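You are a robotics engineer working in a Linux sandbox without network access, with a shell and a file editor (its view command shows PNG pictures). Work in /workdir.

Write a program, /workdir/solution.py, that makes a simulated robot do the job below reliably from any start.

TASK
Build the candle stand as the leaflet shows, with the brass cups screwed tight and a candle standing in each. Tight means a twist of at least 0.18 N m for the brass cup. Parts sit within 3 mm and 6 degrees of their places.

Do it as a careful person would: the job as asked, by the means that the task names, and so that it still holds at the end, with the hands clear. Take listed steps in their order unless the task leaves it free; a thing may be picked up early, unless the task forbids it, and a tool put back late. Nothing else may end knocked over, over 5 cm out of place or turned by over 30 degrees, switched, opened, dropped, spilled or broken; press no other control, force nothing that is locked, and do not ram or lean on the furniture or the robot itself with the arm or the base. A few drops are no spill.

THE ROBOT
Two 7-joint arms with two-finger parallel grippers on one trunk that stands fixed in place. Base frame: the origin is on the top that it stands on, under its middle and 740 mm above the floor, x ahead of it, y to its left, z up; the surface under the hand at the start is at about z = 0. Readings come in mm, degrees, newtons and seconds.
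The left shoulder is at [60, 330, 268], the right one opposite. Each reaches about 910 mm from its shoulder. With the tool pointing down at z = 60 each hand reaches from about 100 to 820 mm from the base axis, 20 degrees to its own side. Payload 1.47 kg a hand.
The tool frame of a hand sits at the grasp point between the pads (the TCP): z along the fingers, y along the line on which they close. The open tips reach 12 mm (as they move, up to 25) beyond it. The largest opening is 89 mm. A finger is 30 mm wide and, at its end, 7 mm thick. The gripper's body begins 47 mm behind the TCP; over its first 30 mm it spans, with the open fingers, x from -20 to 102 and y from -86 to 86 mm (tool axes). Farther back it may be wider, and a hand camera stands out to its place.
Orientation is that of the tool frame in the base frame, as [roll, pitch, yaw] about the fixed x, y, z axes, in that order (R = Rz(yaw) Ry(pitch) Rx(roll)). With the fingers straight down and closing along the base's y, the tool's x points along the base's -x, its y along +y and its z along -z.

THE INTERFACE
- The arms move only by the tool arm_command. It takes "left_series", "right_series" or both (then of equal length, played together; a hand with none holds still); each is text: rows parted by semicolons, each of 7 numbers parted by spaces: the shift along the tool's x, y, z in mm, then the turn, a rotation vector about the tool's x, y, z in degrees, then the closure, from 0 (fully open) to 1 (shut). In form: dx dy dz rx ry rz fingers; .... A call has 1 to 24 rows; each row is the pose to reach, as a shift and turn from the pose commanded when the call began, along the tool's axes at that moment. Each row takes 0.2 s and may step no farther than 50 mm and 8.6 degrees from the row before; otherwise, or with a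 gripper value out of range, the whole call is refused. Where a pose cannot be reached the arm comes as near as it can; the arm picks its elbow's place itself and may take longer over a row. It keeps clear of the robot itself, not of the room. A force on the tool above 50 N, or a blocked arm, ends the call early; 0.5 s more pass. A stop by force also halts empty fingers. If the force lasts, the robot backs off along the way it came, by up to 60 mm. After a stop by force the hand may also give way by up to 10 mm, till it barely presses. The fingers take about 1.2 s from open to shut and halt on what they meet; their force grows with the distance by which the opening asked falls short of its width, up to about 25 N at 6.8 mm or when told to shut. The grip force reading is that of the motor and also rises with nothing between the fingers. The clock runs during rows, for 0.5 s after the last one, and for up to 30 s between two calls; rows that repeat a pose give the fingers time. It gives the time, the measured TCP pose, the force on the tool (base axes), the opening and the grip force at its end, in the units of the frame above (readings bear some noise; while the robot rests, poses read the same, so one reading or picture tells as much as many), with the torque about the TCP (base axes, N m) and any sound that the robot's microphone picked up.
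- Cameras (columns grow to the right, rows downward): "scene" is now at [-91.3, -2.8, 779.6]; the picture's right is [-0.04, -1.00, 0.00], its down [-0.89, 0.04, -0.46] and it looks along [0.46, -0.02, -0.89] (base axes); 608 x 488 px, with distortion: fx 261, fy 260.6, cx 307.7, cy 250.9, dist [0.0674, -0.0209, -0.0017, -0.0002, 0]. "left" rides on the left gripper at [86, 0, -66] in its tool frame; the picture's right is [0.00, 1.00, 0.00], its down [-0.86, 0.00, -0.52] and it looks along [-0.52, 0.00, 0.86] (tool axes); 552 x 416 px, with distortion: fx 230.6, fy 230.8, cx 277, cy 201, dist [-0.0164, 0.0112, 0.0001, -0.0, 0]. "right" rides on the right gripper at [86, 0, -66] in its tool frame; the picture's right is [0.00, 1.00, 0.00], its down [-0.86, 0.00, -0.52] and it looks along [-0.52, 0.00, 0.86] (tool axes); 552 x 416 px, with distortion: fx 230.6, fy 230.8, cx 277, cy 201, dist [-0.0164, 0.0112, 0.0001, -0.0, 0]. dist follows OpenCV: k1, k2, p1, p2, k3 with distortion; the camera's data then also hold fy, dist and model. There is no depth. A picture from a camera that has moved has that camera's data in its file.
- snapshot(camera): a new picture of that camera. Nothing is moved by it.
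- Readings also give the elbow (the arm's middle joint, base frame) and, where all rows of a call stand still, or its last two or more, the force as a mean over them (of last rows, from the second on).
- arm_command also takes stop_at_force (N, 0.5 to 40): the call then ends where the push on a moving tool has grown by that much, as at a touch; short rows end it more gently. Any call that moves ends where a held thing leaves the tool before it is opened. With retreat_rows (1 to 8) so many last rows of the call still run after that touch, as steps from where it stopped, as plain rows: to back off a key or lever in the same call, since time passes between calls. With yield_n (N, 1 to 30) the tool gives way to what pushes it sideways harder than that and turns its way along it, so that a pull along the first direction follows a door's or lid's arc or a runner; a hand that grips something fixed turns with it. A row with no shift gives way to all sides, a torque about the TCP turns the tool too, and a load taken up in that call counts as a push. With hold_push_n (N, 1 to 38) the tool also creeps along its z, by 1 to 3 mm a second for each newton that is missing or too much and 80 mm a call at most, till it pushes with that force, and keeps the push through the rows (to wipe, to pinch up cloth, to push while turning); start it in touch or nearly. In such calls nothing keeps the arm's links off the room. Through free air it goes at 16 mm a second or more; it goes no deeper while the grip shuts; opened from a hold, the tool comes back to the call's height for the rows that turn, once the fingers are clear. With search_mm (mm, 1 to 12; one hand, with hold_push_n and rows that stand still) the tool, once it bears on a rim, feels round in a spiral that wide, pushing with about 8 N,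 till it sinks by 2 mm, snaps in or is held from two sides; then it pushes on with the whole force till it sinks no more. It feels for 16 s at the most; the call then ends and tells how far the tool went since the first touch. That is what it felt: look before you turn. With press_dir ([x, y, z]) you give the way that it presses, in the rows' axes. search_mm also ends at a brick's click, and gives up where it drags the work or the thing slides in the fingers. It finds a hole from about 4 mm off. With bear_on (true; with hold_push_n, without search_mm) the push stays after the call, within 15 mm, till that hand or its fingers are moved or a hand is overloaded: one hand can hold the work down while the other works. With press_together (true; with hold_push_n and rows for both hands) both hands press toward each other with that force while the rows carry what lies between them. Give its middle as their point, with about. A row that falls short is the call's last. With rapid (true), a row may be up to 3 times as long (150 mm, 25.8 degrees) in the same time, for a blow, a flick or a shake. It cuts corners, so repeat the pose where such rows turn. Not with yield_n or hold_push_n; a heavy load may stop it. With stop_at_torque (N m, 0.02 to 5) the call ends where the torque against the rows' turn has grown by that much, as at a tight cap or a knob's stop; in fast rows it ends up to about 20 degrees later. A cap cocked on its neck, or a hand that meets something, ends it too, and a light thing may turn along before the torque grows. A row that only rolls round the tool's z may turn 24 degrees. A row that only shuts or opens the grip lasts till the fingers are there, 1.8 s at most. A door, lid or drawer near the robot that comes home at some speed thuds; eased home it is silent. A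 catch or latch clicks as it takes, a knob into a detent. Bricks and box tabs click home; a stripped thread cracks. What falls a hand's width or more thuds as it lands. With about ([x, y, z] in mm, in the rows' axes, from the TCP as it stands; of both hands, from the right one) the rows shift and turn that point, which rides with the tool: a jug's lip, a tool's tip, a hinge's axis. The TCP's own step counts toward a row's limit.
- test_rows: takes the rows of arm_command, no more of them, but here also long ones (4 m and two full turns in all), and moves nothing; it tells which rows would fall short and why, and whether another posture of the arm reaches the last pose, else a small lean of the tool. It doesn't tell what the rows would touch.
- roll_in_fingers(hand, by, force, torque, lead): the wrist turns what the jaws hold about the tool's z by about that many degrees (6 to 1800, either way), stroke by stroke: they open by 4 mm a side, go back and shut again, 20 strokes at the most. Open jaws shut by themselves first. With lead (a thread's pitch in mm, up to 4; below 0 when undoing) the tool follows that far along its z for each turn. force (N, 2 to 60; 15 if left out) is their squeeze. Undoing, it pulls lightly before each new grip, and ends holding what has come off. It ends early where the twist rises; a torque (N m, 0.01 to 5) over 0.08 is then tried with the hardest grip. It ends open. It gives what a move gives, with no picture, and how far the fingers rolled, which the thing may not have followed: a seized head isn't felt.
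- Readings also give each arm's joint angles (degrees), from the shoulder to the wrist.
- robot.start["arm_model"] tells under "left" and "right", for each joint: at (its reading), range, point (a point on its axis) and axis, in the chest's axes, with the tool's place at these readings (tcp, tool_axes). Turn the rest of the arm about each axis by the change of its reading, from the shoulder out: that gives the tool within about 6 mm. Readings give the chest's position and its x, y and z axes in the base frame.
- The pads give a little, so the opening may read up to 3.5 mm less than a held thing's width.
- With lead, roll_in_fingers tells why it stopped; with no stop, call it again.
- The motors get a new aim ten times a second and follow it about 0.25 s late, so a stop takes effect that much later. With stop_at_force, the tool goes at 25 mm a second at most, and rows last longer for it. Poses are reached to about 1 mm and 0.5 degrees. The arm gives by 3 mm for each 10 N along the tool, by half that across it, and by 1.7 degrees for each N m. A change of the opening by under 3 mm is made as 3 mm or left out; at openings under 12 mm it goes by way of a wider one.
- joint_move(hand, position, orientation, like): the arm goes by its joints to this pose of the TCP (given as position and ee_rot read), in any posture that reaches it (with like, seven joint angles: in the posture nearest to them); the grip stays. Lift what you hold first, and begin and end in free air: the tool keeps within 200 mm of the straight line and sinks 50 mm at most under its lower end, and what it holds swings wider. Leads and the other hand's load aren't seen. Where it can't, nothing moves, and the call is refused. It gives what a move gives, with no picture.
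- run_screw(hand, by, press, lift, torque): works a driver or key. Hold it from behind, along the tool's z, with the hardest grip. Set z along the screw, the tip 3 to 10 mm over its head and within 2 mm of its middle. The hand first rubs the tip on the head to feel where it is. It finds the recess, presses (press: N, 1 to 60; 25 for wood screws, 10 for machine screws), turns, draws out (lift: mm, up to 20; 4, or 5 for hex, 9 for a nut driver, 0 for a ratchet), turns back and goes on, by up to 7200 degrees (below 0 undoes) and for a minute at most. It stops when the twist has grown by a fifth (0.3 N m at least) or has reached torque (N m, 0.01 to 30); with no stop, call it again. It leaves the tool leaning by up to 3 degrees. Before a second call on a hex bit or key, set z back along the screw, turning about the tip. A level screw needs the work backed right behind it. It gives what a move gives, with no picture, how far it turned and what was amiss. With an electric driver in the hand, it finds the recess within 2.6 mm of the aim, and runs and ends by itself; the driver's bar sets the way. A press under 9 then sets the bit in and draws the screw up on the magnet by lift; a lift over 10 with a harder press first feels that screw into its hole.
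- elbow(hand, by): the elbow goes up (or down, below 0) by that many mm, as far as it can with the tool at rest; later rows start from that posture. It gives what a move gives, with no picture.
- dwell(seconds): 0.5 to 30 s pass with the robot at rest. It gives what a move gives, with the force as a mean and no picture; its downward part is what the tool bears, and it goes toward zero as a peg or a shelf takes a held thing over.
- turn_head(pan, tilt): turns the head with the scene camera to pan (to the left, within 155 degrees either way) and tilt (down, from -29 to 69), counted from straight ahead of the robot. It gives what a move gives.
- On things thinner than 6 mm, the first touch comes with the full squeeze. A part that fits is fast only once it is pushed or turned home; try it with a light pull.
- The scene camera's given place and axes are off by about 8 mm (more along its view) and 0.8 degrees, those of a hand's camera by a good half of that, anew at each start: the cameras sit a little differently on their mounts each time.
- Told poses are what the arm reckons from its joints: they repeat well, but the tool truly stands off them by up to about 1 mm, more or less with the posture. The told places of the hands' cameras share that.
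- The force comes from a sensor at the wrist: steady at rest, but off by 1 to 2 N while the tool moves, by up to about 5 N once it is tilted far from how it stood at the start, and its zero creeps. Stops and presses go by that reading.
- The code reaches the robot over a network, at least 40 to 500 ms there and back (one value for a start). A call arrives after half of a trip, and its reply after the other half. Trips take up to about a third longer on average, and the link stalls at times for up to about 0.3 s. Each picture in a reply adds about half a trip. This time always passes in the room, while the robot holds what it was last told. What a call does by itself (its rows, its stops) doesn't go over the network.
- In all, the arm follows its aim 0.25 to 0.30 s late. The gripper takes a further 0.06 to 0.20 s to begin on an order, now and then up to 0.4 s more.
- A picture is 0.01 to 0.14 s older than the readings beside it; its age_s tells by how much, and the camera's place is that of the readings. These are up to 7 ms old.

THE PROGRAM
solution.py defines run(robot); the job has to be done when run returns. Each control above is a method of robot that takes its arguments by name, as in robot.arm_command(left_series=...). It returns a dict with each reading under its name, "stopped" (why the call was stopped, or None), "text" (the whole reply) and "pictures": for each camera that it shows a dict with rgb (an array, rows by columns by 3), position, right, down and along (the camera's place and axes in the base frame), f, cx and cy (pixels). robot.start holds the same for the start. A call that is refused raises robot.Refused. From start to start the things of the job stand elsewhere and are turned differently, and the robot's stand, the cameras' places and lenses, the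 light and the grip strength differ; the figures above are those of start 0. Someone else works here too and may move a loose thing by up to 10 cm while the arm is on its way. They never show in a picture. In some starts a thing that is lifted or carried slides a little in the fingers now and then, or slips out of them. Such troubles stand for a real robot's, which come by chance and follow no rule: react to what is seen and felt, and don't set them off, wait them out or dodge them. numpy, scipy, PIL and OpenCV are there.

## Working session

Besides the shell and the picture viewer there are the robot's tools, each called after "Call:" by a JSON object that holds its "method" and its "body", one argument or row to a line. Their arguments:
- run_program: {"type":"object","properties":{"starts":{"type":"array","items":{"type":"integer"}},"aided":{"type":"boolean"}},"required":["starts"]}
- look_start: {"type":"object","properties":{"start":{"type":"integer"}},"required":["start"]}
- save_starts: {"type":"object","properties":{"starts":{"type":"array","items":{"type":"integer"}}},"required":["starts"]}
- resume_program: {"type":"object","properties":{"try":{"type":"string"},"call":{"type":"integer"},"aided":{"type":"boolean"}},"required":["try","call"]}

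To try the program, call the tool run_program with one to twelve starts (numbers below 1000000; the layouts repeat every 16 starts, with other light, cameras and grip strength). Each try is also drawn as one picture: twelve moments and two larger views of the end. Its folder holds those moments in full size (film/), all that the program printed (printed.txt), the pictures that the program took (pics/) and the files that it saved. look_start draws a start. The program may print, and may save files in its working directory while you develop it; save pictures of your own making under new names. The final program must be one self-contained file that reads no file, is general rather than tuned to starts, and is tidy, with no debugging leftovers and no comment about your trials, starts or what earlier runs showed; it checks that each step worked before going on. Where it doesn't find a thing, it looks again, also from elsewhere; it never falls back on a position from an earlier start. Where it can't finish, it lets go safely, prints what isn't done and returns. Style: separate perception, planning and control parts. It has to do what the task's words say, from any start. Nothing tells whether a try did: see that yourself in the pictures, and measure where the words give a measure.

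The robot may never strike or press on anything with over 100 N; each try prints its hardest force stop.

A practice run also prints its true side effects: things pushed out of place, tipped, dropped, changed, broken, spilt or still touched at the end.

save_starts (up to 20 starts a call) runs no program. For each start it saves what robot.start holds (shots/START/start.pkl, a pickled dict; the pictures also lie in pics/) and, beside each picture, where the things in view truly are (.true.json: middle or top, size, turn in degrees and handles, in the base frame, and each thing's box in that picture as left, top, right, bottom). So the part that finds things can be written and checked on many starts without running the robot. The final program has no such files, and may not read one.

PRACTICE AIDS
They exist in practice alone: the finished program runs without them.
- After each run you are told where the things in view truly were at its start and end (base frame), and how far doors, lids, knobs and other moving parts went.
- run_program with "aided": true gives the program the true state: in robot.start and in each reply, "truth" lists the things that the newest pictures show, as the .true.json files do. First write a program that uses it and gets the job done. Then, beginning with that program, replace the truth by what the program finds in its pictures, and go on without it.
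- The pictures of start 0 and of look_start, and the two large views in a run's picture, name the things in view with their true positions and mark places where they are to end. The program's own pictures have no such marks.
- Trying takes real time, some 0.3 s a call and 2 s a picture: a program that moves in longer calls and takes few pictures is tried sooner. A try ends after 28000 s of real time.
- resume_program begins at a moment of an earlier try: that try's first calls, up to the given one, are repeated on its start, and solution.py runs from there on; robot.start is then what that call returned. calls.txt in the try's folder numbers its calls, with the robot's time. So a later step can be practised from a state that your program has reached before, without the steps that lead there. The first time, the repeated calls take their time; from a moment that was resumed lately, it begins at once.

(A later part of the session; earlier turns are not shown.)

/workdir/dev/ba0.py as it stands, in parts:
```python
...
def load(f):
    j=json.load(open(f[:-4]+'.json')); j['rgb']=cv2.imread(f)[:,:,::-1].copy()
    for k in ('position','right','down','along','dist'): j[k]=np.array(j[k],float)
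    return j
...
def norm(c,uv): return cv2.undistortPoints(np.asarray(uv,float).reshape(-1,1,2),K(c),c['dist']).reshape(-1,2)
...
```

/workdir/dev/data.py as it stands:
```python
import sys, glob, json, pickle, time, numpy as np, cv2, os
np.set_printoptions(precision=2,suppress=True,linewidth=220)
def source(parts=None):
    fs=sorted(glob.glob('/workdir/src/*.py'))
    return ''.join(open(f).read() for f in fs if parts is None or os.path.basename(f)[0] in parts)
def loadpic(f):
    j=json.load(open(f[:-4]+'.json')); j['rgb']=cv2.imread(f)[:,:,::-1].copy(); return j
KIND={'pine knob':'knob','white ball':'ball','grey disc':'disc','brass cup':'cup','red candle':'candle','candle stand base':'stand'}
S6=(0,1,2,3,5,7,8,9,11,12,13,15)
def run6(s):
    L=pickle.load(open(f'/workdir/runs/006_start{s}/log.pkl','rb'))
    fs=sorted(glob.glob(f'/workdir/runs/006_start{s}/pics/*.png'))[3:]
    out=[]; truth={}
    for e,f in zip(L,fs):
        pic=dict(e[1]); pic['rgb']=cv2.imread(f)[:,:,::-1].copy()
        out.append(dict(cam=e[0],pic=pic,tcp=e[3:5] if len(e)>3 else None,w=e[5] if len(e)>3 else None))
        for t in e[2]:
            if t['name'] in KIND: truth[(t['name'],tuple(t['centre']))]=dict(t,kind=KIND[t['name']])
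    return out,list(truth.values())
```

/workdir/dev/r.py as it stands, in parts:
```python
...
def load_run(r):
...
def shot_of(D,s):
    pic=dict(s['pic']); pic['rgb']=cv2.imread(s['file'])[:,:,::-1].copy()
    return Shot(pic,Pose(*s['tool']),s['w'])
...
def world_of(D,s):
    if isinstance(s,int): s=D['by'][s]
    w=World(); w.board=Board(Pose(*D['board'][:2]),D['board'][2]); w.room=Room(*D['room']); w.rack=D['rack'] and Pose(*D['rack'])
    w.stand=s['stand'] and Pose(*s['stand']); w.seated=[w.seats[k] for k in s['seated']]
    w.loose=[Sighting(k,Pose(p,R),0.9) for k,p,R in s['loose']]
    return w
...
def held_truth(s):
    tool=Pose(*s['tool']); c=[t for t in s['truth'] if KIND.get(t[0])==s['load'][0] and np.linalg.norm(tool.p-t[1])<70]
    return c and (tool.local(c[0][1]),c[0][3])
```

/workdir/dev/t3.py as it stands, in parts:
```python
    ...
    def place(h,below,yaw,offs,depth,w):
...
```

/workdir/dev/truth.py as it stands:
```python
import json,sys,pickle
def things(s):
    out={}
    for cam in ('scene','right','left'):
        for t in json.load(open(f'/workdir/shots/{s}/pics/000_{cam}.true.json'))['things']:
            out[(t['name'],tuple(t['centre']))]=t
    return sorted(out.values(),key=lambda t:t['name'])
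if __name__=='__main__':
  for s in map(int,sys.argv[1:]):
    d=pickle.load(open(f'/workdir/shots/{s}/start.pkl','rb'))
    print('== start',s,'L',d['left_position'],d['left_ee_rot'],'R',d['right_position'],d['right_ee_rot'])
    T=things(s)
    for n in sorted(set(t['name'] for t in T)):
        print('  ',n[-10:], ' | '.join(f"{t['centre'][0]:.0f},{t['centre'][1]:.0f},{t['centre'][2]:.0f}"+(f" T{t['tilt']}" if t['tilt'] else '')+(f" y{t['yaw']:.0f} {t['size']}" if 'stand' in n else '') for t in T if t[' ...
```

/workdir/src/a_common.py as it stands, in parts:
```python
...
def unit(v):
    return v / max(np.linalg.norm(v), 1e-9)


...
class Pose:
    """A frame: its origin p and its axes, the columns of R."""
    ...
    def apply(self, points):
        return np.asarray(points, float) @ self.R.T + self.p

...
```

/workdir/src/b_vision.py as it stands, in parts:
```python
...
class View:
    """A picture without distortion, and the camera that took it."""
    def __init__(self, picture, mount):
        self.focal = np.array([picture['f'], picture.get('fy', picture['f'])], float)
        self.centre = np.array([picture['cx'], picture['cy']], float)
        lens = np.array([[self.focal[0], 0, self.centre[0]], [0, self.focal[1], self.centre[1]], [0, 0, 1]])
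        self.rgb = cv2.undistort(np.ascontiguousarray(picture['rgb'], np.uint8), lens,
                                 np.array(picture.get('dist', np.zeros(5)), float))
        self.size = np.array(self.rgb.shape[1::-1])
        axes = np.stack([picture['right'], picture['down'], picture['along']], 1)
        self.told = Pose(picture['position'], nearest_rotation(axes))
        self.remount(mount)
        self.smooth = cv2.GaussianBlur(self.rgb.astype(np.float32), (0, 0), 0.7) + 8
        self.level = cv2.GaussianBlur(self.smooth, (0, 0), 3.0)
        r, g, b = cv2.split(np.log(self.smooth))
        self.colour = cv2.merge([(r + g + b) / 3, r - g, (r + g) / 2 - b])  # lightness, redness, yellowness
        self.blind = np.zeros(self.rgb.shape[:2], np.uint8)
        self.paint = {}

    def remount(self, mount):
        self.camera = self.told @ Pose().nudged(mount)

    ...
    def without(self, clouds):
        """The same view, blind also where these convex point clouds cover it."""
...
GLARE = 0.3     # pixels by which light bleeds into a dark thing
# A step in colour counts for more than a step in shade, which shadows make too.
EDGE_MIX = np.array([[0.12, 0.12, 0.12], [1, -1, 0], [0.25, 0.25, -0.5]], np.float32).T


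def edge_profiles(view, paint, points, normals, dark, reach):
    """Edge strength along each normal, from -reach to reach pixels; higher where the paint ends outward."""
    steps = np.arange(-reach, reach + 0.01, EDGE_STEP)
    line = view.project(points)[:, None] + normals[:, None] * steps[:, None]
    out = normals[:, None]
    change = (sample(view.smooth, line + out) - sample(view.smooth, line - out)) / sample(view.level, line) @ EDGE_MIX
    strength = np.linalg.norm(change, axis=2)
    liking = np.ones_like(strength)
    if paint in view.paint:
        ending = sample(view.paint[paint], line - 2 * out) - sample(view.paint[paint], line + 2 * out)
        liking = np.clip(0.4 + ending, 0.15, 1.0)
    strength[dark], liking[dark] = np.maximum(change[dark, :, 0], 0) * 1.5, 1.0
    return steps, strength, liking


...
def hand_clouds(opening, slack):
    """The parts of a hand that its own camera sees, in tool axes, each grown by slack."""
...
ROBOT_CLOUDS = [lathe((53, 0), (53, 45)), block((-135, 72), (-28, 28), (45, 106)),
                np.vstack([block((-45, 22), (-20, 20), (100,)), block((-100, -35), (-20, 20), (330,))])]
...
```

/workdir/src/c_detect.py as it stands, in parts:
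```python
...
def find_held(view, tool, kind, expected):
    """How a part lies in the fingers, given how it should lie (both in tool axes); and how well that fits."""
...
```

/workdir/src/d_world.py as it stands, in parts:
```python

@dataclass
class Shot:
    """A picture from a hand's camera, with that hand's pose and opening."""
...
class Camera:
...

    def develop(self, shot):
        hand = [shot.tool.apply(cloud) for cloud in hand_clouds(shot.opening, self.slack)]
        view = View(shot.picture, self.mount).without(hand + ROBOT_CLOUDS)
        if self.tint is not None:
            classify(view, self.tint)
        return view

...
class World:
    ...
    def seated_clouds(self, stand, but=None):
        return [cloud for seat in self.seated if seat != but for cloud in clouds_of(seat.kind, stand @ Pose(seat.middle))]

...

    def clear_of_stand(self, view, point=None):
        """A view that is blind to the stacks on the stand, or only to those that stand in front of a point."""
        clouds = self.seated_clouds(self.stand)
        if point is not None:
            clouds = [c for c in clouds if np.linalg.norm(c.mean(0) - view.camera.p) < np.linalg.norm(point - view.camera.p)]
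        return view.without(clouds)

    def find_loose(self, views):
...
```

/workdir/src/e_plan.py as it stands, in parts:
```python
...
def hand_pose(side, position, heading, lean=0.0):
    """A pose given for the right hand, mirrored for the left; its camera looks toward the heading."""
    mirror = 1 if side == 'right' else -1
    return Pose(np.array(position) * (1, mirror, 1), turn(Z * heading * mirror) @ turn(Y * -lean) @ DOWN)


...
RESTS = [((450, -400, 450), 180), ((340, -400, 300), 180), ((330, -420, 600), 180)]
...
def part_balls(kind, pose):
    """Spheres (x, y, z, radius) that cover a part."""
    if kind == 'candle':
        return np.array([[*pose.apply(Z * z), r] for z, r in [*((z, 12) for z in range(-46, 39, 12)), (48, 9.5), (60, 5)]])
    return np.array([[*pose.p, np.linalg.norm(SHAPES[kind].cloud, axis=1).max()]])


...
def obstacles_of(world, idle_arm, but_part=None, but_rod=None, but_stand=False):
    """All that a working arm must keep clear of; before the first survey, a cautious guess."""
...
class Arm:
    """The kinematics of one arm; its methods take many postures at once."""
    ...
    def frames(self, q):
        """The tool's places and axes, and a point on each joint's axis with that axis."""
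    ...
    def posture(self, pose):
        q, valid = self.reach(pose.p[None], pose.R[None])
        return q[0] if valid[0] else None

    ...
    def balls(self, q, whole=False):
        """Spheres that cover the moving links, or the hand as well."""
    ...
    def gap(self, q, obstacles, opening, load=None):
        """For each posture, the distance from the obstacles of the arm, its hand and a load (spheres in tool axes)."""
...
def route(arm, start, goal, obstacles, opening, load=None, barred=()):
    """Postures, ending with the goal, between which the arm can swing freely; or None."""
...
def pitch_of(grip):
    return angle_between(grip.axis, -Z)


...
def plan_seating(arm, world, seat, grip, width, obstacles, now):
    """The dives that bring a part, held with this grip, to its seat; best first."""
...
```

View /workdir/dev/v.png

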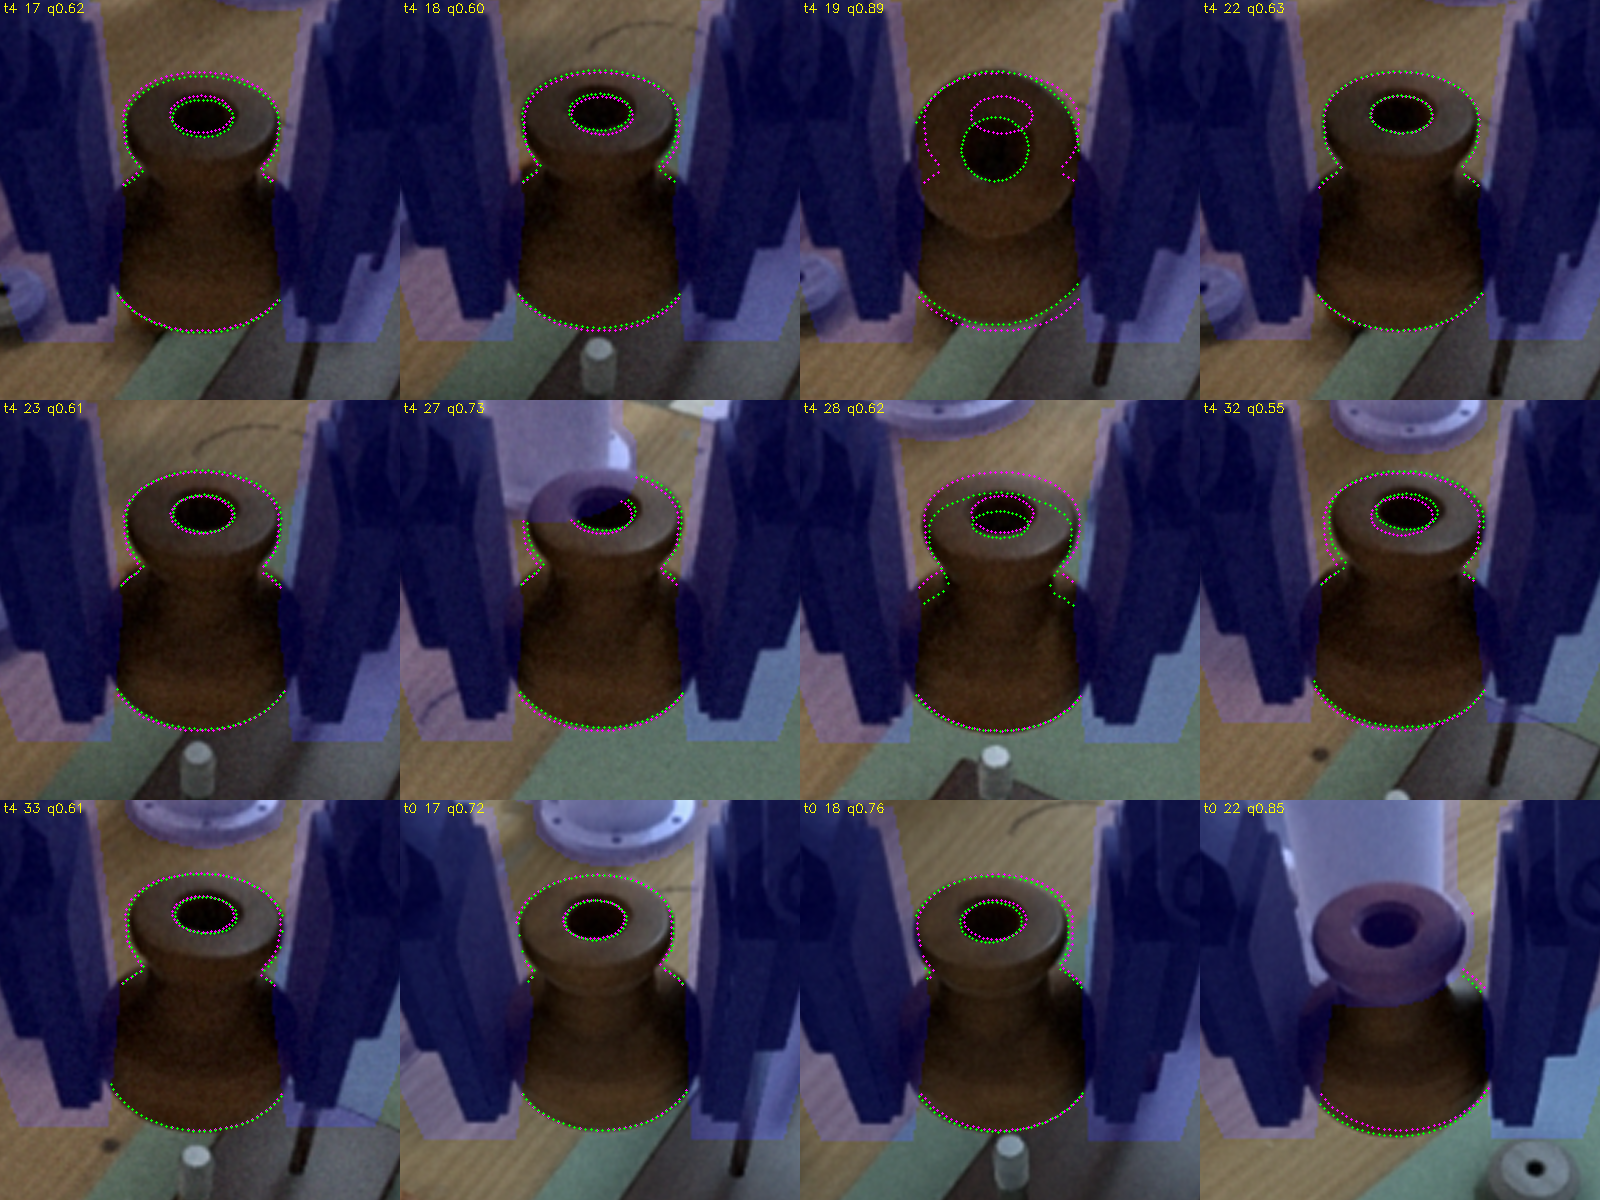

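```bash
cd /workdir; python3 - <<'EOF'
import re
def sub(f,a,b,n=1):
    s=open(f).read(); assert s.count(a)>=1,(f,a); open(f,'w').write(s.replace(a,b) if n==0 else s.replace(a,b,n))
sub('src/b_vision.py',"""        self.paint = {}

""","""        self.paint = {}
        self.shade = 0.12   # a step in shade counts for less than one in colour, since shadows make such steps too

""")
sub('src/b_vision.py',"""# A step in colour counts for more than a step in shade, which shadows make too.
EDGE_MIX = np.array([[0.12, 0.12, 0.12], [1, -1, 0], [0.25, 0.25, -0.5]], np.float32).T
""","""EDGE_MIX = np.array([[1, 1, 1], [1, -1, 0], [0.25, 0.25, -0.5]], np.float32).T
""")
sub('src/b_vision.py',"strength = np.linalg.norm(change, axis=2)","strength = np.linalg.norm(change * (view.shade, 1, 1), axis=2)")
sub('src/b_vision.py',"np.maximum(change[dark, :, 0], 0) * 1.5, 1.0","np.maximum(change[dark, :, 0], 0) * 0.18, 1.0")
sub('src/d_world.py',"""    def develop(self, shot):
        hand = [shot.tool.apply(cloud) for cloud in hand_clouds(shot.opening, self.slack)]
        view = View(shot.picture, self.mount).without(hand + ROBOT_CLOUDS)
""","""    def develop(self, shot, subject=None):
        \"\"\"A view that is blind to the robot, or only to what of it stands in front of a subject's place.\"\"\"
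        view = View(shot.picture, self.mount)
        hand = [shot.tool.apply(cloud) for cloud in hand_clouds(shot.opening, self.slack)]
        view = view.without(hand + in_front(ROBOT_CLOUDS, view, subject))
""")
sub('src/d_world.py',"""@dataclass
class Shot:""","""def in_front(clouds, view, subject):
    \"\"\"Those of some upright things that stand nearer to a camera than a subject's place; all if there is none.\"\"\"
    def away(point):
        return np.linalg.norm((point - view.camera.p)[:2])

    return [cloud for cloud in clouds if subject is None or away(cloud.mean(0)) < away(subject)]


@dataclass
class Shot:""")
sub('src/d_world.py',"""    def clear_of_stand(self, view, point=None):
        \"\"\"A view that is blind to the stacks on the stand, or only to those that stand in front of a point.\"\"\"
        clouds = self.seated_clouds(self.stand)
        if point is not None:
            clouds = [c for c in clouds if np.linalg.norm(c.mean(0) - view.camera.p) < np.linalg.norm(point - view.camera.p)]
        return view.without(clouds)
""","""    def clear_of_stand(self, view, subject=None):
        \"\"\"A view that is blind to the stacks on the stand, or only to those in front of a subject's place.\"\"\"
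        return view.without(in_front(self.seated_clouds(self.stand), view, subject))
""")
EOF
cat > dev/h2.py <<'EOF'
from r import *
VERB=False
runs=sys.argv[1].split(',')
cases=[]
for r in runs:
    D=load_run(r)
    S=[s for s in D['shots'] if s['load']]
    if r.startswith('009'): S=S[::5]
    for s in S:
        tool=Pose(*s['tool']); v=D['cam'][s['side']].develop(shot_of(D,s),tool.p); k,p,R=s['load']
        cases.append((r,s['n'],v,tool,k,Pose(p,R),held_truth(s)))
for r,n,v,tool,k,g0,t in cases:
    out=[]
    for shade in (0.12,0.25,0.45):
        v.shade=shade
        g,q=find_held(v,tool,k,g0)
        out.append('%s p%.1f q%.2f'%(np.round(g.p,1),pitch_of(g),q))
    print(r[-8:],n,k,np.round(g0.p,1),'|',' | '.join(out),'| T',t and np.round(t[0],1))
EOF
python3 dev/h2.py 007_start0,007_start4,007_start1 | sed -E 's/  +/ /g; s/\[ /[/g; s/ \]/]/g'
```

```text
7_start0 17 knob [-0. 0. 9.5] | [-0. -0.2 9.6] p0.4 q0.72 | [-0.4 -0.1 10.2] p0.7 q0.80 | [0. -0.2 9.6] p0.3 q0.81 | T [0.3 -1.2 9.]
7_start0 18 knob [-0. -0.2 9.6] | [0.4 0.3 9.6] p0.9 q0.76 | [0.4 0.4 9.6] p0.7 q0.82 | [0.4 0.4 9.6] p0.7 q0.84 | T [0.6 0.4 9.1]
7_start0 22 knob [0.3 0. 9.7] | [0.6 1. 11.] p0.8 q0.87 | [0.7 1. 10.9] p0.8 q0.88 | [0.6 1. 10.9] p0.8 q0.89 | T [0.7 0.3 10.3]
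7_start0 23 knob [1.6 0.5 9.7] | [0. 0.9 9.7] p0.8 q0.88 | [0.1 0.9 9.7] p0.7 q0.89 | [0.1 0.9 9.7] p0.7 q0.89 | T [0.2 -0. 9.8]
7_start0 27 knob [0.1 0. 9.4] | [0.5 0.2 9.5] p1.0 q0.83 | [0.5 0.2 9.5] p1.0 q0.84 | [0.5 0.2 9.5] p1.1 q0.84 | T [0.1 0.4 9.1]
7_start0 28 knob [0.5 0.1 9.5] | [0. 0.6 9.5] p1.2 q0.80 | [0.1 0.5 9.5] p1.0 q0.81 | [0.1 0.5 9.5] p0.9 q0.82 | T [0.1 -0.2 9.6]
7_start0 32 ball [-0.1 0. 9.9] | [0.2 0.8 9.9] p0.1 q0.73 | [0.2 0.8 9.9] p0.3 q0.81 | [0.1 0.8 9.9] p0.6 q0.85 | T [-0.5 0. 8.9]
7_start0 33 ball [0.2 0.8 9.9] | [-0.7 0.3 9.8] p1.0 q0.88 | [-0.7 0.4 9.8] p1.2 q0.87 | [-0.9 0.4 9.8] p1.7 q0.85 | T [-1. -0.6 9.3]
7_start0 37 ball [0.2 0. 9.4] | [-0.5 0.3 9.4] p0.8 q0.84 | [-0.5 0.3 9.4] p0.7 q0.86 | [-0.6 0.3 9.4] p1.0 q0.85 | T [-1. -0.1 8.3]
7_start0 38 ball [-0.5 0.3 9.4] | [-0.1 0.6 9.3] p0.6 q0.88 | [-0.1 0.6 9.4] p0.5 q0.89 | [-0.2 0.6 9.4] p0.5 q0.89 | T [-1. 0.1 9.2]
7_start0 42 disc [0.2 -0. 15.7] | [1.1 0.3 15.7] p0.6 q0.86 | [1.1 0.3 15.7] p0.3 q0.86 | [1.1 0.3 15.7] p0.4 q0.86 | T [-0.4 -0.8 16.]
7_start0 43 disc [1.1 0.3 15.7] | [1. 0.4 15.6] p1.0 q0.84 | [1. 0.4 15.6] p0.8 q0.89 | [1. 0.4 15.6] p0.7 q0.92 | T [-0.3 0.5 15.]
7_start0 47 ball [0.1 -0. 15.1] | [1.1 0.2 13.7] p1.4 q0.88 | [1.1 0.2 13.7] p1.5 q0.93 | [-0. 0.2 15.] p0.2 q0.82 | T [0. -0.1 13.5]
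7_start0 48 ball [1.1 0.2 13.7] | [1.6 0.6 13.9] p1.8 q0.85 | [1.6 0.6 13.9] p1.8 q0.85 | [1.6 0.6 13.9] p1.8 q0.85 | T [0.4 -0.3 14.6]
7_start0 52 disc [-0. 0. 18.9] | [0.1 0.1 18.8] p16.6 q0.63 | [2.6 0.1 19.9] p32.5 q0.65 | [0.4 0.2 18.9] p17.8 q0.73 | T [-0.4 -0.1 17.1]
7_start0 53 disc [-0. 0.1 18.8] | [0.2 0.3 18.8] p17.5 q0.58 | [0.3 0.3 18.9] p17.8 q0.68 | [0.4 0.4 18.8] p18.0 q0.81 | T [-0.1 -0.1 17.9]
7_start0 57 cup [-0.3 0. 23.] | [-0.7 0.3 23.] p0.4 q0.89 | [-0.7 0.3 23.] p0.3 q0.87 | [-0.6 0.3 23.] p0.3 q0.86 | T [0.3 -0.4 22.7]
7_start0 58 cup [-0.7 0.3 23.] | [-0.7 0.5 23.1] p0.5 q0.89 | [-0.7 0.6 23.1] p0.5 q0.85 | [-0.7 0.6 23.1] p0.5 q0.84 | T [0.5 -0.2 23.3]
7_start0 62 cup [-0.3 -0. 23.3] | [-1. 0.4 23.3] p1.0 q0.89 | [-1. 0.4 23.3] p1.1 q0.88 | [-1. 0.4 23.3] p1.1 q0.85 | T [-1. 0.4 23.1]
7_start0 63 cup [-1. 0.4 23.3] | [-0.4 0.3 23.2] p0.9 q0.86 | [-0.4 0.3 23.2] p0.9 q0.84 | [-0.4 0.3 23.2] p1.0 q0.83 | T [0.2 -0.1 23.6]
7_start0 67 cup [-0.2 -0. 22.7] | [0.2 0.2 22.8] p0.1 q0.97 | [0.2 0.2 22.7] p0.1 q0.89 | [0.2 0.2 22.7] p0.2 q0.86 | T [0.6 -0.6 22.9]
7_start0 68 cup [-0. 0.2 22.7] | [-0.4 0.7 22.7] p0.4 q0.86 | [-0.3 0.7 22.7] p0.4 q0.91 | [-0.3 0.6 22.7] p0.4 q0.91 | T [-1.4 -0. 56.3]
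7_start0 69 cup [-0.3 0.7 22.7] | [0. 0.3 22.8] p0.1 q0.97 | [0.1 0.3 22.8] p0.1 q0.91 | [0. 0.3 22.8] p0.1 q0.86 | T [0.5 -0.4 22.9]
7_start0 72 cup [0.2 -0. 22.9] | [0.2 0.3 23.] p0.1 q0.96 | [0.2 0.3 23.] p0.1 q0.89 | [0.2 0.3 23.] p0.2 q0.87 | T [0.2 -0. 23.5]
7_start0 73 cup [-0.1 0.2 22.9] | [0.1 0.3 23.] p0.5 q0.89 | [0.2 0.3 22.9] p0.3 q0.91 | [0.2 0.3 22.9] p0.3 q0.91 | T [-2.3 -0.9 57.]
7_start0 74 cup [0.1 0.3 23.] | [-0.2 0.5 23.] p0.5 q0.97 | [-0.2 0.5 23.] p0.4 q0.91 | [-0.2 0.5 23.] p0.3 q0.89 | T [0.9 -0.1 23.]
7_start0 77 cup [0.1 0. 22.5] | [-0.6 0.3 22.6] p0.1 q0.99 | [-0.6 0.3 22.5] p0.1 q0.91 | [-0.6 0.3 22.5] p0.2 q0.89 | T [-0.3 0.1 22.8]
7_start0 78 cup [-0.7 0.2 22.5] | [-0.1 0.4 22.5] p0.2 q0.89 | [-0. 0.3 22.5] p0.2 q0.91 | [-0. 0.3 22.5] p0.2 q0.90 | T [-1.7 -0.5 56.9]
7_start0 79 cup [-0.1 0.3 22.5] | [0.6 0.2 22.6] p0.3 q0.96 | [0.6 0.2 22.6] p0.2 q0.90 | [0.6 0.2 22.6] p0.1 q0.87 | T [0.6 -0.3 22.6]
7_start0 82 cup [-0.3 0. 23.2] | [-0.3 0.6 23.3] p0.4 q0.98 | [-0.3 0.6 23.2] p0.4 q0.89 | [-0.3 0.6 23.2] p0.4 q0.88 | T [-0.2 -0.1 22.9]
7_start0 83 cup [-0.5 0.5 23.2] | [-1.1 0.6 23.3] p0.8 q0.91 | [-0.9 0.6 23.2] p0.7 q0.91 | [-0.9 0.6 23.2] p0.7 q0.90 | T [-2.3 -0.6 57.5]
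7_start0 84 cup [-1.1 0.6 23.3] | [-0.5 0.4 23.3] p0.3 q0.98 | [-0.5 0.4 23.2] p0.3 q0.88 | [-0.5 0.4 23.2] p0.3 q0.86 | T [0.6 -0.6 22.8]
7_start0 87 cup [0.3 0. 22.7] | [0.7 0.2 22.8] p0.2 q0.99 | [0.7 0.2 22.8] p0.1 q0.89 | [0.7 0.2 22.7] p0.2 q0.87 | T [0.6 -0.5 22.9]
7_start0 88 cup [0.4 0.2 22.7] | [0.6 0.1 22.8] p0.1 q0.89 | [0.7 0.1 22.8] p0.3 q0.92 | [0.7 0.1 22.8] p0.3 q0.90 | T [-1.1 -0.3 56.5]
7_start0 89 cup [0.7 0.1 22.8] | [0.6 0.3 22.8] p0.2 q0.99 | [0.6 0.3 22.8] p0.2 q0.93 | [0.6 0.3 22.8] p0.2 q0.89 | T [0.5 0.3 23.1]
7_start0 92 cup [0.1 0. 22.8] | [-0.2 0.3 22.8] p0.1 q0.99 | [-0.1 0.3 22.8] p0.1 q0.90 | [-0.1 0.3 22.8] p0.2 q0.87 | T [0.5 -0.4 22.8]
7_start0 93 cup [-0.2 0.2 22.8] | [-0.1 0.5 22.9] p0.5 q0.90 | [0.1 0.5 22.8] p0.3 q0.92 | [0.1 0.4 22.8] p0.3 q0.91 | T [-1.2 -0.3 56.7]
7_start0 94 cup [-0. 0.5 22.9] | [-0. 0.4 22.9] p0.1 q0.98 | [-0. 0.4 22.8] p0.2 q0.90 | [-0. 0.4 22.8] p0.2 q0.87 | T [0.2 -0.3 22.5]
7_start0 97 cup [0. 0. 22.7] | [0.1 0.5 22.8] p0.3 q0.99 | [0.1 0.5 22.8] p0.4 q0.91 | [0.1 0.5 22.8] p0.4 q0.89 | T [0.6 -0.5 23.]
7_start0 98 cup [-0.1 0.4 22.7] | [0.3 0.6 22.8] p0.5 q0.91 | [0.4 0.6 22.7] p0.4 q0.92 | [0.4 0.6 22.7] p0.4 q0.92 | T [-1.7 -0.5 56.5]
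7_start4 17 knob [-0.2 0. 9.7] | [-0.5 -0.2 10.5] p0.2 q0.62 | [0.2 -0.2 9.9] p0.8 q0.71 | [0.2 -0.2 9.9] p0.7 q0.76 | T [0.2 -0.4 10.3]
7_start4 18 knob [-0.5 -0.2 10.5] | [-1.1 0. 10.5] p0.6 q0.60 | [-0.5 0. 9.8] p0.5 q0.70 | [-1.1 0. 10.4] p0.3 q0.72 | T [-0.7 0.3 9.3]
7_start4 19 knob [-1.1 0. 10.5] | [3.2 0.9 6.6] p25.9 q0.89 | [3.3 1. 6.6] p25.9 q0.93 | [3.3 1. 6.6] p25.9 q0.94 | T [3.3 0.8 6.5]
7_start4 22 knob [-0.1 0. 9.7] | [-0.2 0.1 9.7] p0.4 q0.63 | [-0.2 0.1 9.7] p0.5 q0.75 | [-0.2 0.2 9.7] p0.5 q0.79 | T [-0.3 -0.2 9.7]
7_start4 23 knob [-0.2 0.1 9.7] | [-0.7 -0.2 9.7] p0.5 q0.61 | [-0.7 -0.2 9.7] p0.5 q0.70 | [-0.7 -0.2 9.7] p0.4 q0.74 | T [-0.8 -0.3 9.5]
7_start4 27 knob [0.3 -0. 9.3] | [-0.4 -0.5 9.3] p0.4 q0.62 | [-0.3 -0.5 9.3] p0.4 q0.69 | [-0.3 -0.5 9.3] p0.4 q0.72 | T [0.4 -0.4 9.6]
7_start4 28 knob [-0.4 -0.4 9.3] | [-5. -0.3 15.3] p8.3 q0.62 | [-0. -0.2 9.3] p0.5 q0.66 | [0. -0.2 9.3] p0.4 q0.72 | T [0.3 0.1 9.7]
7_start4 32 knob [4. -0. 9.3] | [3.3 -0.5 9.2] p2.0 q0.55 | [3.3 -0.5 9.2] p2.0 q0.60 | [3.3 -0.5 9.2] p1.9 q0.62 | T [3.4 -0. 8.9]
7_start4 33 knob [3.3 -0.5 9.2] | [3.5 -0.7 9.2] p2.2 q0.61 | [3.5 -0.7 9.2] p2.2 q0.67 | [3.5 -0.7 9.3] p2.4 q0.73 | T [3.8 -0.7 8.8]
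7_start4 37 ball [-0.3 -0. 9.7] | [-0.5 0.1 10.7] p1.3 q0.79 | [-0.7 0.1 10.8] p1.3 q0.84 | [-0.7 0.1 10.8] p1.2 q0.85 | T [0.5 -0.1 9.8]
7_start4 38 ball [0.3 0. 9.7] | [-0.8 0.2 11.2] p1.4 q0.73 | [-0.8 0.2 11.3] p1.3 q0.79 | [-0.8 0.2 11.2] p1.0 q0.82 | T [0.2 -0.1 10.2]
7_start4 42 ball [0.4 0. 10.1] | [-1.3 0.6 11.5] p0.3 q0.72 | [-1. 0.6 11.1] p1.0 q0.78 | [-0.9 0.5 10.9] p1.5 q0.82 | T [0.2 1.1 10.]
7_start4 43 ball [-1.7 0.4 11.9] | [-1.6 0.8 11.9] p0.8 q0.72 | [-1. 0.7 11.1] p0.7 q0.77 | [0.2 1.1 10.2] p11.9 q0.80 | T [0.2 1.1 10.]
7_start4 58 ball [0.1 -0. 9.9] | [-0.2 -0.3 9.9] p0.4 q0.73 | [-1.1 -0.2 10.9] p1.6 q0.79 | [-1. -0.2 10.9] p1.5 q0.82 | T [-0.2 -0.1 8.9]
7_start4 59 ball [-0.2 -0.2 9.9] | [-1. -0.3 10.9] p0.8 q0.75 | [-1.2 -0.3 11.1] p1.4 q0.78 | [-1.1 -0.2 11.] p1.3 q0.82 | T [-0.2 -0.1 8.9]
7_start4 74 ball [-0.5 -0. 10.] | [-2. -0.8 11.6] p1.6 q0.75 | [-2.1 -0.7 11.7] p1.9 q0.80 | [-2. -0.7 11.7] p2.0 q0.82 | T [-0.5 -0.6 9.9]
7_start4 75 ball [-0.7 -0.5 10.1] | [-1.9 -0.8 11.6] p1.2 q0.75 | [-2. -0.7 11.7] p1.8 q0.79 | [-1.9 -0.7 11.7] p1.9 q0.83 | T [-0.5 -0.6 9.9]
7_start4 90 ball [-0.2 -0. 9.8] | [-0.5 -0.6 9.9] p0.6 q0.74 | [-0.5 -0.6 9.9] p0.7 q0.79 | [-0.4 -0.5 9.9] p0.8 q0.82 | T [0.7 -0.2 8.1]
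7_start4 91 ball [-0.5 -0.5 9.8] | [-0.6 -0.7 9.9] p0.4 q0.75 | [-0.5 -0.7 9.9] p0.7 q0.80 | [-0.5 -0.7 9.9] p0.8 q0.83 | T [0.7 -0.2 9.1]
7_start4 106 ball [0.2 0. 10.3] | [-1.3 -0.1 11.6] p0.9 q0.76 | [-1.4 -0.1 11.8] p1.5 q0.79 | [-1.4 -0. 11.9] p1.6 q0.82 | T [-0.5 -0. 9.4]
7_start4 107 ball [-0.2 -0. 10.3] | [-1.4 -0.2 11.9] p1.4 q0.74 | [-1.4 -0.1 11.9] p1.5 q0.78 | [-1.3 -0.1 11.8] p1.4 q0.80 | T [-0.5 -0. 9.4]
7_start4 122 ball [0.4 0. 9.8] | [-0.9 -0.3 11.3] p1.6 q0.75 | [-1. -0.2 11.4] p2.0 q0.81 | [-1. -0.2 11.4] p2.0 q0.84 | T [0.2 -0.2 9.7]
7_start4 123 ball [0.3 -0.1 9.8] | [-0.8 -0.3 11.1] p1.3 q0.77 | [-0.9 -0.2 11.3] p1.8 q0.80 | [-0.9 -0.2 11.3] p1.7 q0.83 | T [0.2 -0.2 9.7]
7_start4 138 ball [-0.2 0. 9.8] | [-1.9 -0.7 10.9] p1.5 q0.74 | [-1.9 -0.6 11.] p1.8 q0.79 | [-1.9 -0.6 11.] p1.8 q0.82 | T [-0.4 -0.2 9.]
7_start4 139 ball [-1. -0.6 9.9] | [-1.8 -0.7 11.] p1.6 q0.74 | [-2. -0.7 11.3] p2.3 q0.78 | [-2. -0.6 11.3] p2.4 q0.81 | T [-0.4 -0.2 9.]
7_start4 154 ball [-0.2 0. 9.3] | [-1.2 0.2 10.7] p1.2 q0.75 | [-1.2 0.2 10.7] p1.5 q0.80 | [-1.2 0.2 10.8] p1.7 q0.82 | T [0.5 0.2 8.9]
7_start1 32 knob [0.5 0. 11.] | [-0.5 0.5 12.6] p1.1 q0.75 | [-0.4 0.5 12.4] p1.3 q0.79 | [-0.4 0.5 12.4] p1.3 q0.82 | T [-1.4 -0.8 9.8]
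7_start1 33 knob [-0.6 0.5 12.6] | [-0.6 0.3 12.6] p1.5 q0.73 | [-0.6 0.3 12.6] p1.4 q0.82 | [-0.6 0.3 12.6] p1.4 q0.84 | T [-1.4 -0.4 10.5]
7_start1 37 knob [-0.3 -0. 10.] | [0. 0.3 9.9] p0.1 q0.86 | [0. 0.3 9.9] p0.1 q0.87 | [0. 0.3 9.9] p0.1 q0.87 | T [-0.4 -0.1 9.4]
7_start1 38 knob [0. 0.3 9.9] | [-0. -0.2 9.8] p0.4 q0.83 | [0. -0.2 9.8] p0.5 q0.87 | [0.1 -0.2 9.8] p0.4 q0.89 | T [-1.1 -0.7 9.7]
7_start1 42 knob [-0.4 -0. 9.7] | [-1.4 0.7 11.4] p1.5 q0.87 | [-1.2 0.6 11.1] p1.9 q0.89 | [-1.1 0.6 11.] p2.1 q0.88 | T [-2.7 -0. 10.]
7_start1 43 knob [-0.4 -0. 9.7] | [-1.2 0.6 11.4] p1.5 q0.87 | [-1. 0.6 11.2] p1.9 q0.89 | [-1. 0.6 11.2] p2.0 q0.88 | T [-2.7 -0. 10.]
7_start1 44 knob [-0.4 -0. 9.7] | [-1.2 0.6 11.4] p1.5 q0.87 | [-1.1 0.6 11.2] p1.8 q0.89 | [-1. 0.6 11.1] p2.0 q0.88 | T [-2.7 -0. 10.]
7_start1 45 knob [-0.4 -0. 9.7] | [-1.2 0.7 11.3] p1.5 q0.88 | [-1.1 0.6 11.2] p1.7 q0.89 | [-1.1 0.6 11.2] p1.8 q0.89 | T [-2.7 -0. 10.]
7_start1 46 knob [-0.4 -0. 9.7] | [-1.3 0.6 11.4] p1.3 q0.87 | [-1.2 0.6 11.3] p1.6 q0.89 | [-1.1 0.6 11.2] p1.9 q0.88 | T [-2.7 -0. 10.]
7_start1 47 knob [-0.4 -0. 9.7] | [-1.2 0.6 11.3] p1.5 q0.88 | [-1.1 0.6 11.2] p1.8 q0.89 | [-1.1 0.6 11.2] p1.9 q0.89 | T [-2.7 -0. 10.]
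7_start1 48 knob [-0.4 -0. 9.7] | [-1.2 0.7 11.4] p1.4 q0.87 | [-1.1 0.6 11.2] p1.7 q0.89 | [-1.1 0.6 11.2] p1.8 q0.88 | T [-2.7 -0. 10.]
7_start1 49 knob [-0.4 -0. 9.7] | [-1.2 0.7 11.3] p1.6 q0.87 | [-1. 0.6 11.1] p1.8 q0.89 | [-1. 0.6 11.1] p1.9 q0.89 | T [-2.7 -0. 10.]
```

```bash
cd /workdir; grep -nE "stroke|tighten|SEAT cup|insert|felt|FETCH cup|SETBACK" runs/007_start0/log.txt | awk -F: '$2+0>300' | sed -E 's/^[0-9]+://; s/  +/ /g; s/\[ /[/g; s/ \]/]/g' | cut -c1-150 | head -60
```

```text
311 insert not in 0.2 of 8.0 off [-0.9 0.4]
313 felt yielding in 0.2
314 insert yielding in 0.6 of 8.0 off [0.3 1.]
322 felt searching in 5.5
323 insert searching in 5.5 of 8.0 off [0.7 3.1]
326 stroke 138 138 z 151.1 [-2.3 0.7 3.5] [0.1 0. 0.] 28.1 [44. 5. 15. 125. -2. 51. -139.] None
335 stroke 276 414 z 150.0 [-0.5 -0.2 3.1] [0.1 0. 0.] 28.4 [37. 5. 22. 125. -2. 51. -138.] None
344 stroke 276 690 z 149.4 [-0.7 -0.2 3.2] [0.2 0. 0.] 28.7 [32. 5. 27. 125. -3. 50. -138.] None
354 stroke 276 966 z 148.6 [-0.2 -0.4 2.8] [0.2 0. 0.] 28.4 [37. 5. 22. 125. -2. 50. -138.] None
362 stroke 255 1221 z 147.8 [0.6 -0.9 0.6] [0.1 0.1 -0.1] 27.5 [32. 6. 26. 125. -3. 50. -117.] stopped in row 12 (left hand): the torque grew by the a
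363 tighten 0.020 [-0.6 1.3 4.2] [-0. 0.1 -0.] lag 0.0
364 tighten 0.060 [-0.9 1.5 4.7] [0.2 0. 0.1] lag 0.3
365 tighten 0.050 [-0.7 1.1 4.5] [0.1 0. 0.1] lag 0.3
366 tighten 0.110 [-1. 1.7 4.5] [0.1 0. 0.1] lag 0.2
367 tighten 0.050 [-0.9 1. 4.4] [0.2 0.1 0.1] lag 0.4
368 tighten 0.160 [-1.1 0.9 4.1] [0.1 0.1 0.2] lag 0.4
369 tighten 0.200 [-0.9 1.1 4.2] [0.1 0. 0.2] lag 0.5
370 tighten 0.230 [-0.9 1.3 4.4] [0.1 0.1 0.2] lag 0.6
371 tighten 0.270 [-1.3 1.4 4.5] [0.1 0. 0.3] lag 0.5
372 tighten 0.290 [-1.5 1.1 4.4] [0.2 0. 0.3] lag 0.8
374 SEAT cup on the outer rod q 0.95 h -0.2
376 FETCH cup [484.4 96.5 27.2] tilt 0 right cost 1.2 lean 0 pitch 0 [0. 0. 22.6] True
403 insert not in 5.1 of 8.0 off [0.2 0.]
406 stroke 138 138 z 151.4 [-1. -3.7 4.5] [-0.1 0.1 0.] 28.4 [71. 15. -10. 112. 3. 53. 139.] None
416 stroke 276 414 z 150.7 [0.8 -0.9 3.5] [-0. 0.1 0.] 28.4 [69. 15. -8. 112. 2. 53. 139.] None
425 stroke 276 690 z 150.0 [-0.1 -2.7 4.9] [-0.1 0.1 0.] 28.7 [71. 15. -9. 112. 3. 53. 139.] None
435 stroke 276 966 z 149.3 [-0.5 -2.1 4.7] [-0.1 0.1 0.] 28.7 [70. 15. -8. 112. 2. 53. 139.] None
444 stroke 276 1242 z 149.0 [-0.8 -3.2 6.9] [-0.1 0.1 0.] 28.7 [68. 15. -7. 112. 2. 53. 139.] None
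454 stroke 276 1518 z 148.8 [-0.2 -2.2 6.9] [-0.1 0.2 0.] 28.4 [68. 15. -7. 112. 2. 53. 139.] None
463 stroke 276 1794 z 148.5 [-0.1 -3. 8.3] [-0. 0.2 0.] 28.1 [68. 15. -6. 112. 2. 52. 139.] None
473 stroke 276 2070 z 148.4 [0.8 -1.4 8.] [-0.2 0.2 0.] 28.7 [67. 15. -6. 112. 2. 52. 139.] None
482 stroke 276 2346 z 148.4 [-0.7 -5.1 11.5] [-0. 0.2 0.] 28.1 [67. 15. -5. 112. 1. 52. 140.] None
482 SETBACK the cup turns without coming tight
485 FETCH cup [512.1 184.2 27.] tilt 0 left cost 1.1 lean 0 pitch 0 [0. 0. 22.6] True
512 SETBACK the left hand did not get through (stopped in row 2 (left hand): the force on the tool changed by as much as was asked; the commanded pose
525 FETCH cup [450.7 11.2 27.] tilt 0 left cost 0.6 lean 0 pitch 0 [0. 0. 22.6] True
546 SETBACK the left hand did not get through (stopped in row 2 (left hand): the force on the tool changed by as much as was asked; the commanded pose
561 FETCH cup [451.1 11.6 27.] tilt 0 left cost 0.6 lean 0 pitch 0 [0. 0. 22.6] True
580 SETBACK the left hand did not get through (stopped in row 2 (left hand): the force on the tool changed by as much as was asked; the commanded pose
595 FETCH cup [451.5 11.4 27.] tilt 0 left cost 0.6 lean 0 pitch 0 [0. 0. 22.6] True
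617 SETBACK the left hand did not get through (stopped in row 2 (left hand): the force on the tool changed by as much as was asked; the commanded pose
631 FETCH cup [450.8 11.5 27.] tilt 0 left cost 0.6 lean 0 pitch 0 [0. 0. 22.6] True
651 SETBACK the left hand did not get through (stopped in row 2 (left hand): the force on the tool changed by as much as was asked; the commanded pose
664 FETCH cup [451.3 11.7 27.] tilt 0 left cost 0.6 lean 0 pitch 0 [0. 0. 22.6] True
683 SETBACK the left hand did not get through (stopped in row 2 (left hand): the force on the tool changed by as much as was asked; the commanded pose
696 FETCH cup [451.4 11.7 27.] tilt 0 left cost 0.6 lean 0 pitch 0 [0. 0. 22.6] True
716 SETBACK the left hand did not get through (stopped in row 2 (left hand): the force on the tool changed by as much as was asked; the commanded pose
```

```bash
cd /workdir; cat dev/p1.py | head -60; cat > dev/q1.py <<'EOF'
from r import *
D=load_run('007_start1'); s=D['by'][42]; w=world_of(D,s)
st=pickle.load(open('shots/1/start.pkl','rb'))
arms={k:Arm(k,st) for k in ('left','right')}
arm=arms['left']; print(arm.limits.T)
q0=arm.posture(Pose(*s['tool'])); print(q0, s['tool'][0])
idle=arms['right'].balls(arms['right'].posture(hand_pose('right',*RESTS[0]))[None],whole=True)[0]
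grip=Pose(*s['load'][1:]); seat=w.seats[len(w.seated)]
dives=plan_seating(arm,w,seat,grip,35,obstacles_of(w,idle,but_rod=seat.rod),q0)
ob=obstacles_of(w,idle); balls=part_balls('knob',grip)
print('gap0',arm.gap(q0[None],ob,35,balls))
for d in dives[:5]:
    q=np.linspace(q0,d.posture,40); path=arm.frames(q)[0]
    print(d.posture.round(), route(arm,q0,d.posture,ob,35,balls), arm.gap(q,ob,35,balls).round()[::3], np.linalg.norm(np.cross(path - path[0], unit(path[-1] - path[0])), axis=1).max())
EOF
python3 dev/q1.py; grep -E "REFUSED|SETBACK|FETCH" runs/007_start1/log.txt | cut -c1-250 | head
```

```text
import sys; sys.path.insert(0,'/workdir/dev')
from data import *
from truth import things
def log(*a): pass
exec(source('abcde'))
BOARDS={7:(337,76,-90)}
EXTRA={9:[('ball',(165,-419,18),0)]}
def true_world(s):
    T=things(s); w=World(); st=pickle.load(open(f'/workdir/shots/{s}/start.pkl','rb'))
    b=[t for t in T if 'work board' in t['name']]; bx,by,yaw=BOARDS.get(s) or (*b[0]['centre'][:2],b[0]['yaw'])
    w.board=Board(Pose([bx,by,9],turn(Z*yaw)),np.array([450,175.]))
    ry=-24 if s==9 else by; rx=337 if s==9 else bx
    w.room=Room(rx+396,ry-615,ry+560,(rx+192,ry-210,ry+212))
    for t in T:
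        k=KIND.get(t['name']); c=np.array(t['centre'],float)
        if k=='stand':
            R=turn(Z*t['yaw']); R=turn(Y*-t['tilt'])@R
            w.stand=Pose(c-R[:,2]*45.5,R)
            if not t['tilt']: w.stand.p[2]=37
        elif k:
            R=turn(Y*-t['tilt']) if k!='ball' else turn(Z*40)@turn(Y*t['tilt'])
            w.loose.append(Sighting(k,Pose(c,R),0.9))
    for k,c,tl in EXTRA.get(s,[]): w.loose.append(Sighting(k,Pose(c),0.9))
    w.rack=rectangle(np.float32([x.pose.p[:2] for x in w.loose if x.kind=='candle']),RACK_TOP)[0]
    return w,{h:Arm(h,st) for h in ('left','right')},st
if __name__=='__main__':
  for s in map(int,sys.argv[1:]):
    w,arms,st=true_world(s); t0=time.time()
    restq={(h,k):arms[h].posture(hand_pose(h,*RESTS[k])) for h in arms for k in range(len(RESTS))}
    idle=lambda h,k: arms[other_side(h)].balls(restq[other_side(h),k][None],True)[0]
    msg=''
    if not stands_firmly(w):
        pl=level_places(w); msg=f'move {w.stand.p.round()} -> '
        if pl:
            mv=[plan_stand_move(arms[h],w,pl[0],obstacles_of(w,idle(h,0),but_stand=True),restq[h,0]) for h in arms]
            msg+=f'{pl[0].p.round()} turn {turn_vector(pl[0].R@w.stand.R.T)[2]:.0f} {[m and round(m[0].cost+m[1].cost,1) for m in mv]} {time.time()-t0:.1f}s'; w.stand=pl[0]
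    print('==',s,msg); out=[]
    for seat in w.seats:
        t0=time.time()
        for k in range(len(RESTS)):
            P=[plan_fetch(arms[h],w,p,seat,idle(h,k),k,restq[h,0],[]) for h in arms for p in w.loose if p.kind==seat.kind]
            P=[p for p in P if p]
            if P: break
        if not P: print('  NO PLAN',seat,[p.pose.p for p in w.loose if p.kind==seat.kind]); w.seated.append(seat); continue
        f=min(P,key=lambda f:f.cost); ob=obstacles_of(w,idle(f.side,k))
        r=route(arms[f.side],restq[f.side,0],f.dive.posture,ob,60)
        D=plan_seating(arms[f.side],w,seat,f.grasp.grip,f.grasp.width,obstacles_of(w,idle(f.side,k),f.part,seat.rod),f.dive.posture)
        r2=D and route(arms[f.side],f.dive.posture,D[0].posture,obstacles_of(w,idle(f.side,k),f.part),f.grasp.width,part_balls(seat.kind,f.grasp.grip))
        lean=angle_between(f.grasp.tool.axis,-Z)
        if f.cost>5 or not r or not r2 or len(r)+len(r2)>2 or k: print(f'  {seat.kind}{seat.rod} {f.part.pose.p.round().astype(int)} T{f.part.pose.tilt:.0f} {f.side[0]} rest{k} cost {f.cost:.1f} lean {lean:.0f} pitch {pitch_of(f.grasp.grip):.0f} grip {f.grasp.grip.p.round(1)} direct {f.direct} q {f.dive.posture.round().astype(int)} legs {r and len(r)} {r2 and len(r2)} {time.time()-t0:.1f}s')
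        w.loose.remove(f.part); w.seated.append(seat)
[[-175. -116. -175.   -3. -175.  -95. -175.]
 [ 175.  118.  175.  181.  175.  178.  175.]]
[ 109.92  -48.88   -0.    155.43   -0.16   73.61 -160.13] [-21.  104.7 230. ]
gap0 [9.71]
[ 69. -26.  -0. 142.  -0.  65. -11.] None [ 10.   6.  -1. -18. -18.   3.  -9. -31. -18.  17.  61.  52.  45.  40.] 22.709532275572514
[ 69. -26.  -0. 142.  -0.  65. -26.] None [ 10.   6.  -2. -16. -17.  -2.   2. -28. -16.   2.  40.  52.  45.  40.] 22.68157405246917
[ 69. -26.   0. 142.  -0.  65.   4.] None [ 10.   7.  -2. -19. -17.   3. -21. -30. -10.  36.  59.  52.  45.  40.] 22.735702766683787
[ 69. -26.  -0. 142.  -0.  65. -41.] None [ 10.   5.  -2. -14. -17.  -7.  11. -13. -17.  -3.  23.  52.  45.  40.] 22.653453158857346
[ 69. -26.   0. 142.  -0.  65. -56.] [array([ 109.78,  -48.2 ,    0.  ,  142.05,   -0.  ,   86.16, -160.32]), array([  53.99,  -37.38,    0.  ,  146.01,   -0.  ,   71.38, -143.49]), array([ 68.97, -26.14,   0.  , 141.64,  -0.  ,  64.52, -55.9 ])] [ 10.   5.  -3. -11. -17. -11.  11.   2. -17.  -1.  14.  41.  45.  40.] 22.626775837656325
59 SETBACK the stand is not where it was
127 FETCH knob [ 335.7 -110.8   25.2] tilt 0 left cost 1.6 lean 0 pitch 0 [ 0.   0.  10.6] True
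158 FETCH knob [351.7 238.4  26.5] tilt 0 right cost 2.3 lean 0 pitch 0 [0.  0.  9.6] True
189 FETCH knob [-22.  101.2  17.1] tilt 0 left cost 6.8 lean 0 pitch 0 [0.  0.  9.6] True
210 SETBACK there is no place to put the knob down
210 SETBACK there is no place to put the knob down
210 SETBACK there is no place to put the knob down
210 SETBACK there is no place to put the knob down
210 SETBACK there is no place to put the knob down
210 SETBACK there is no place to put the knob down
```

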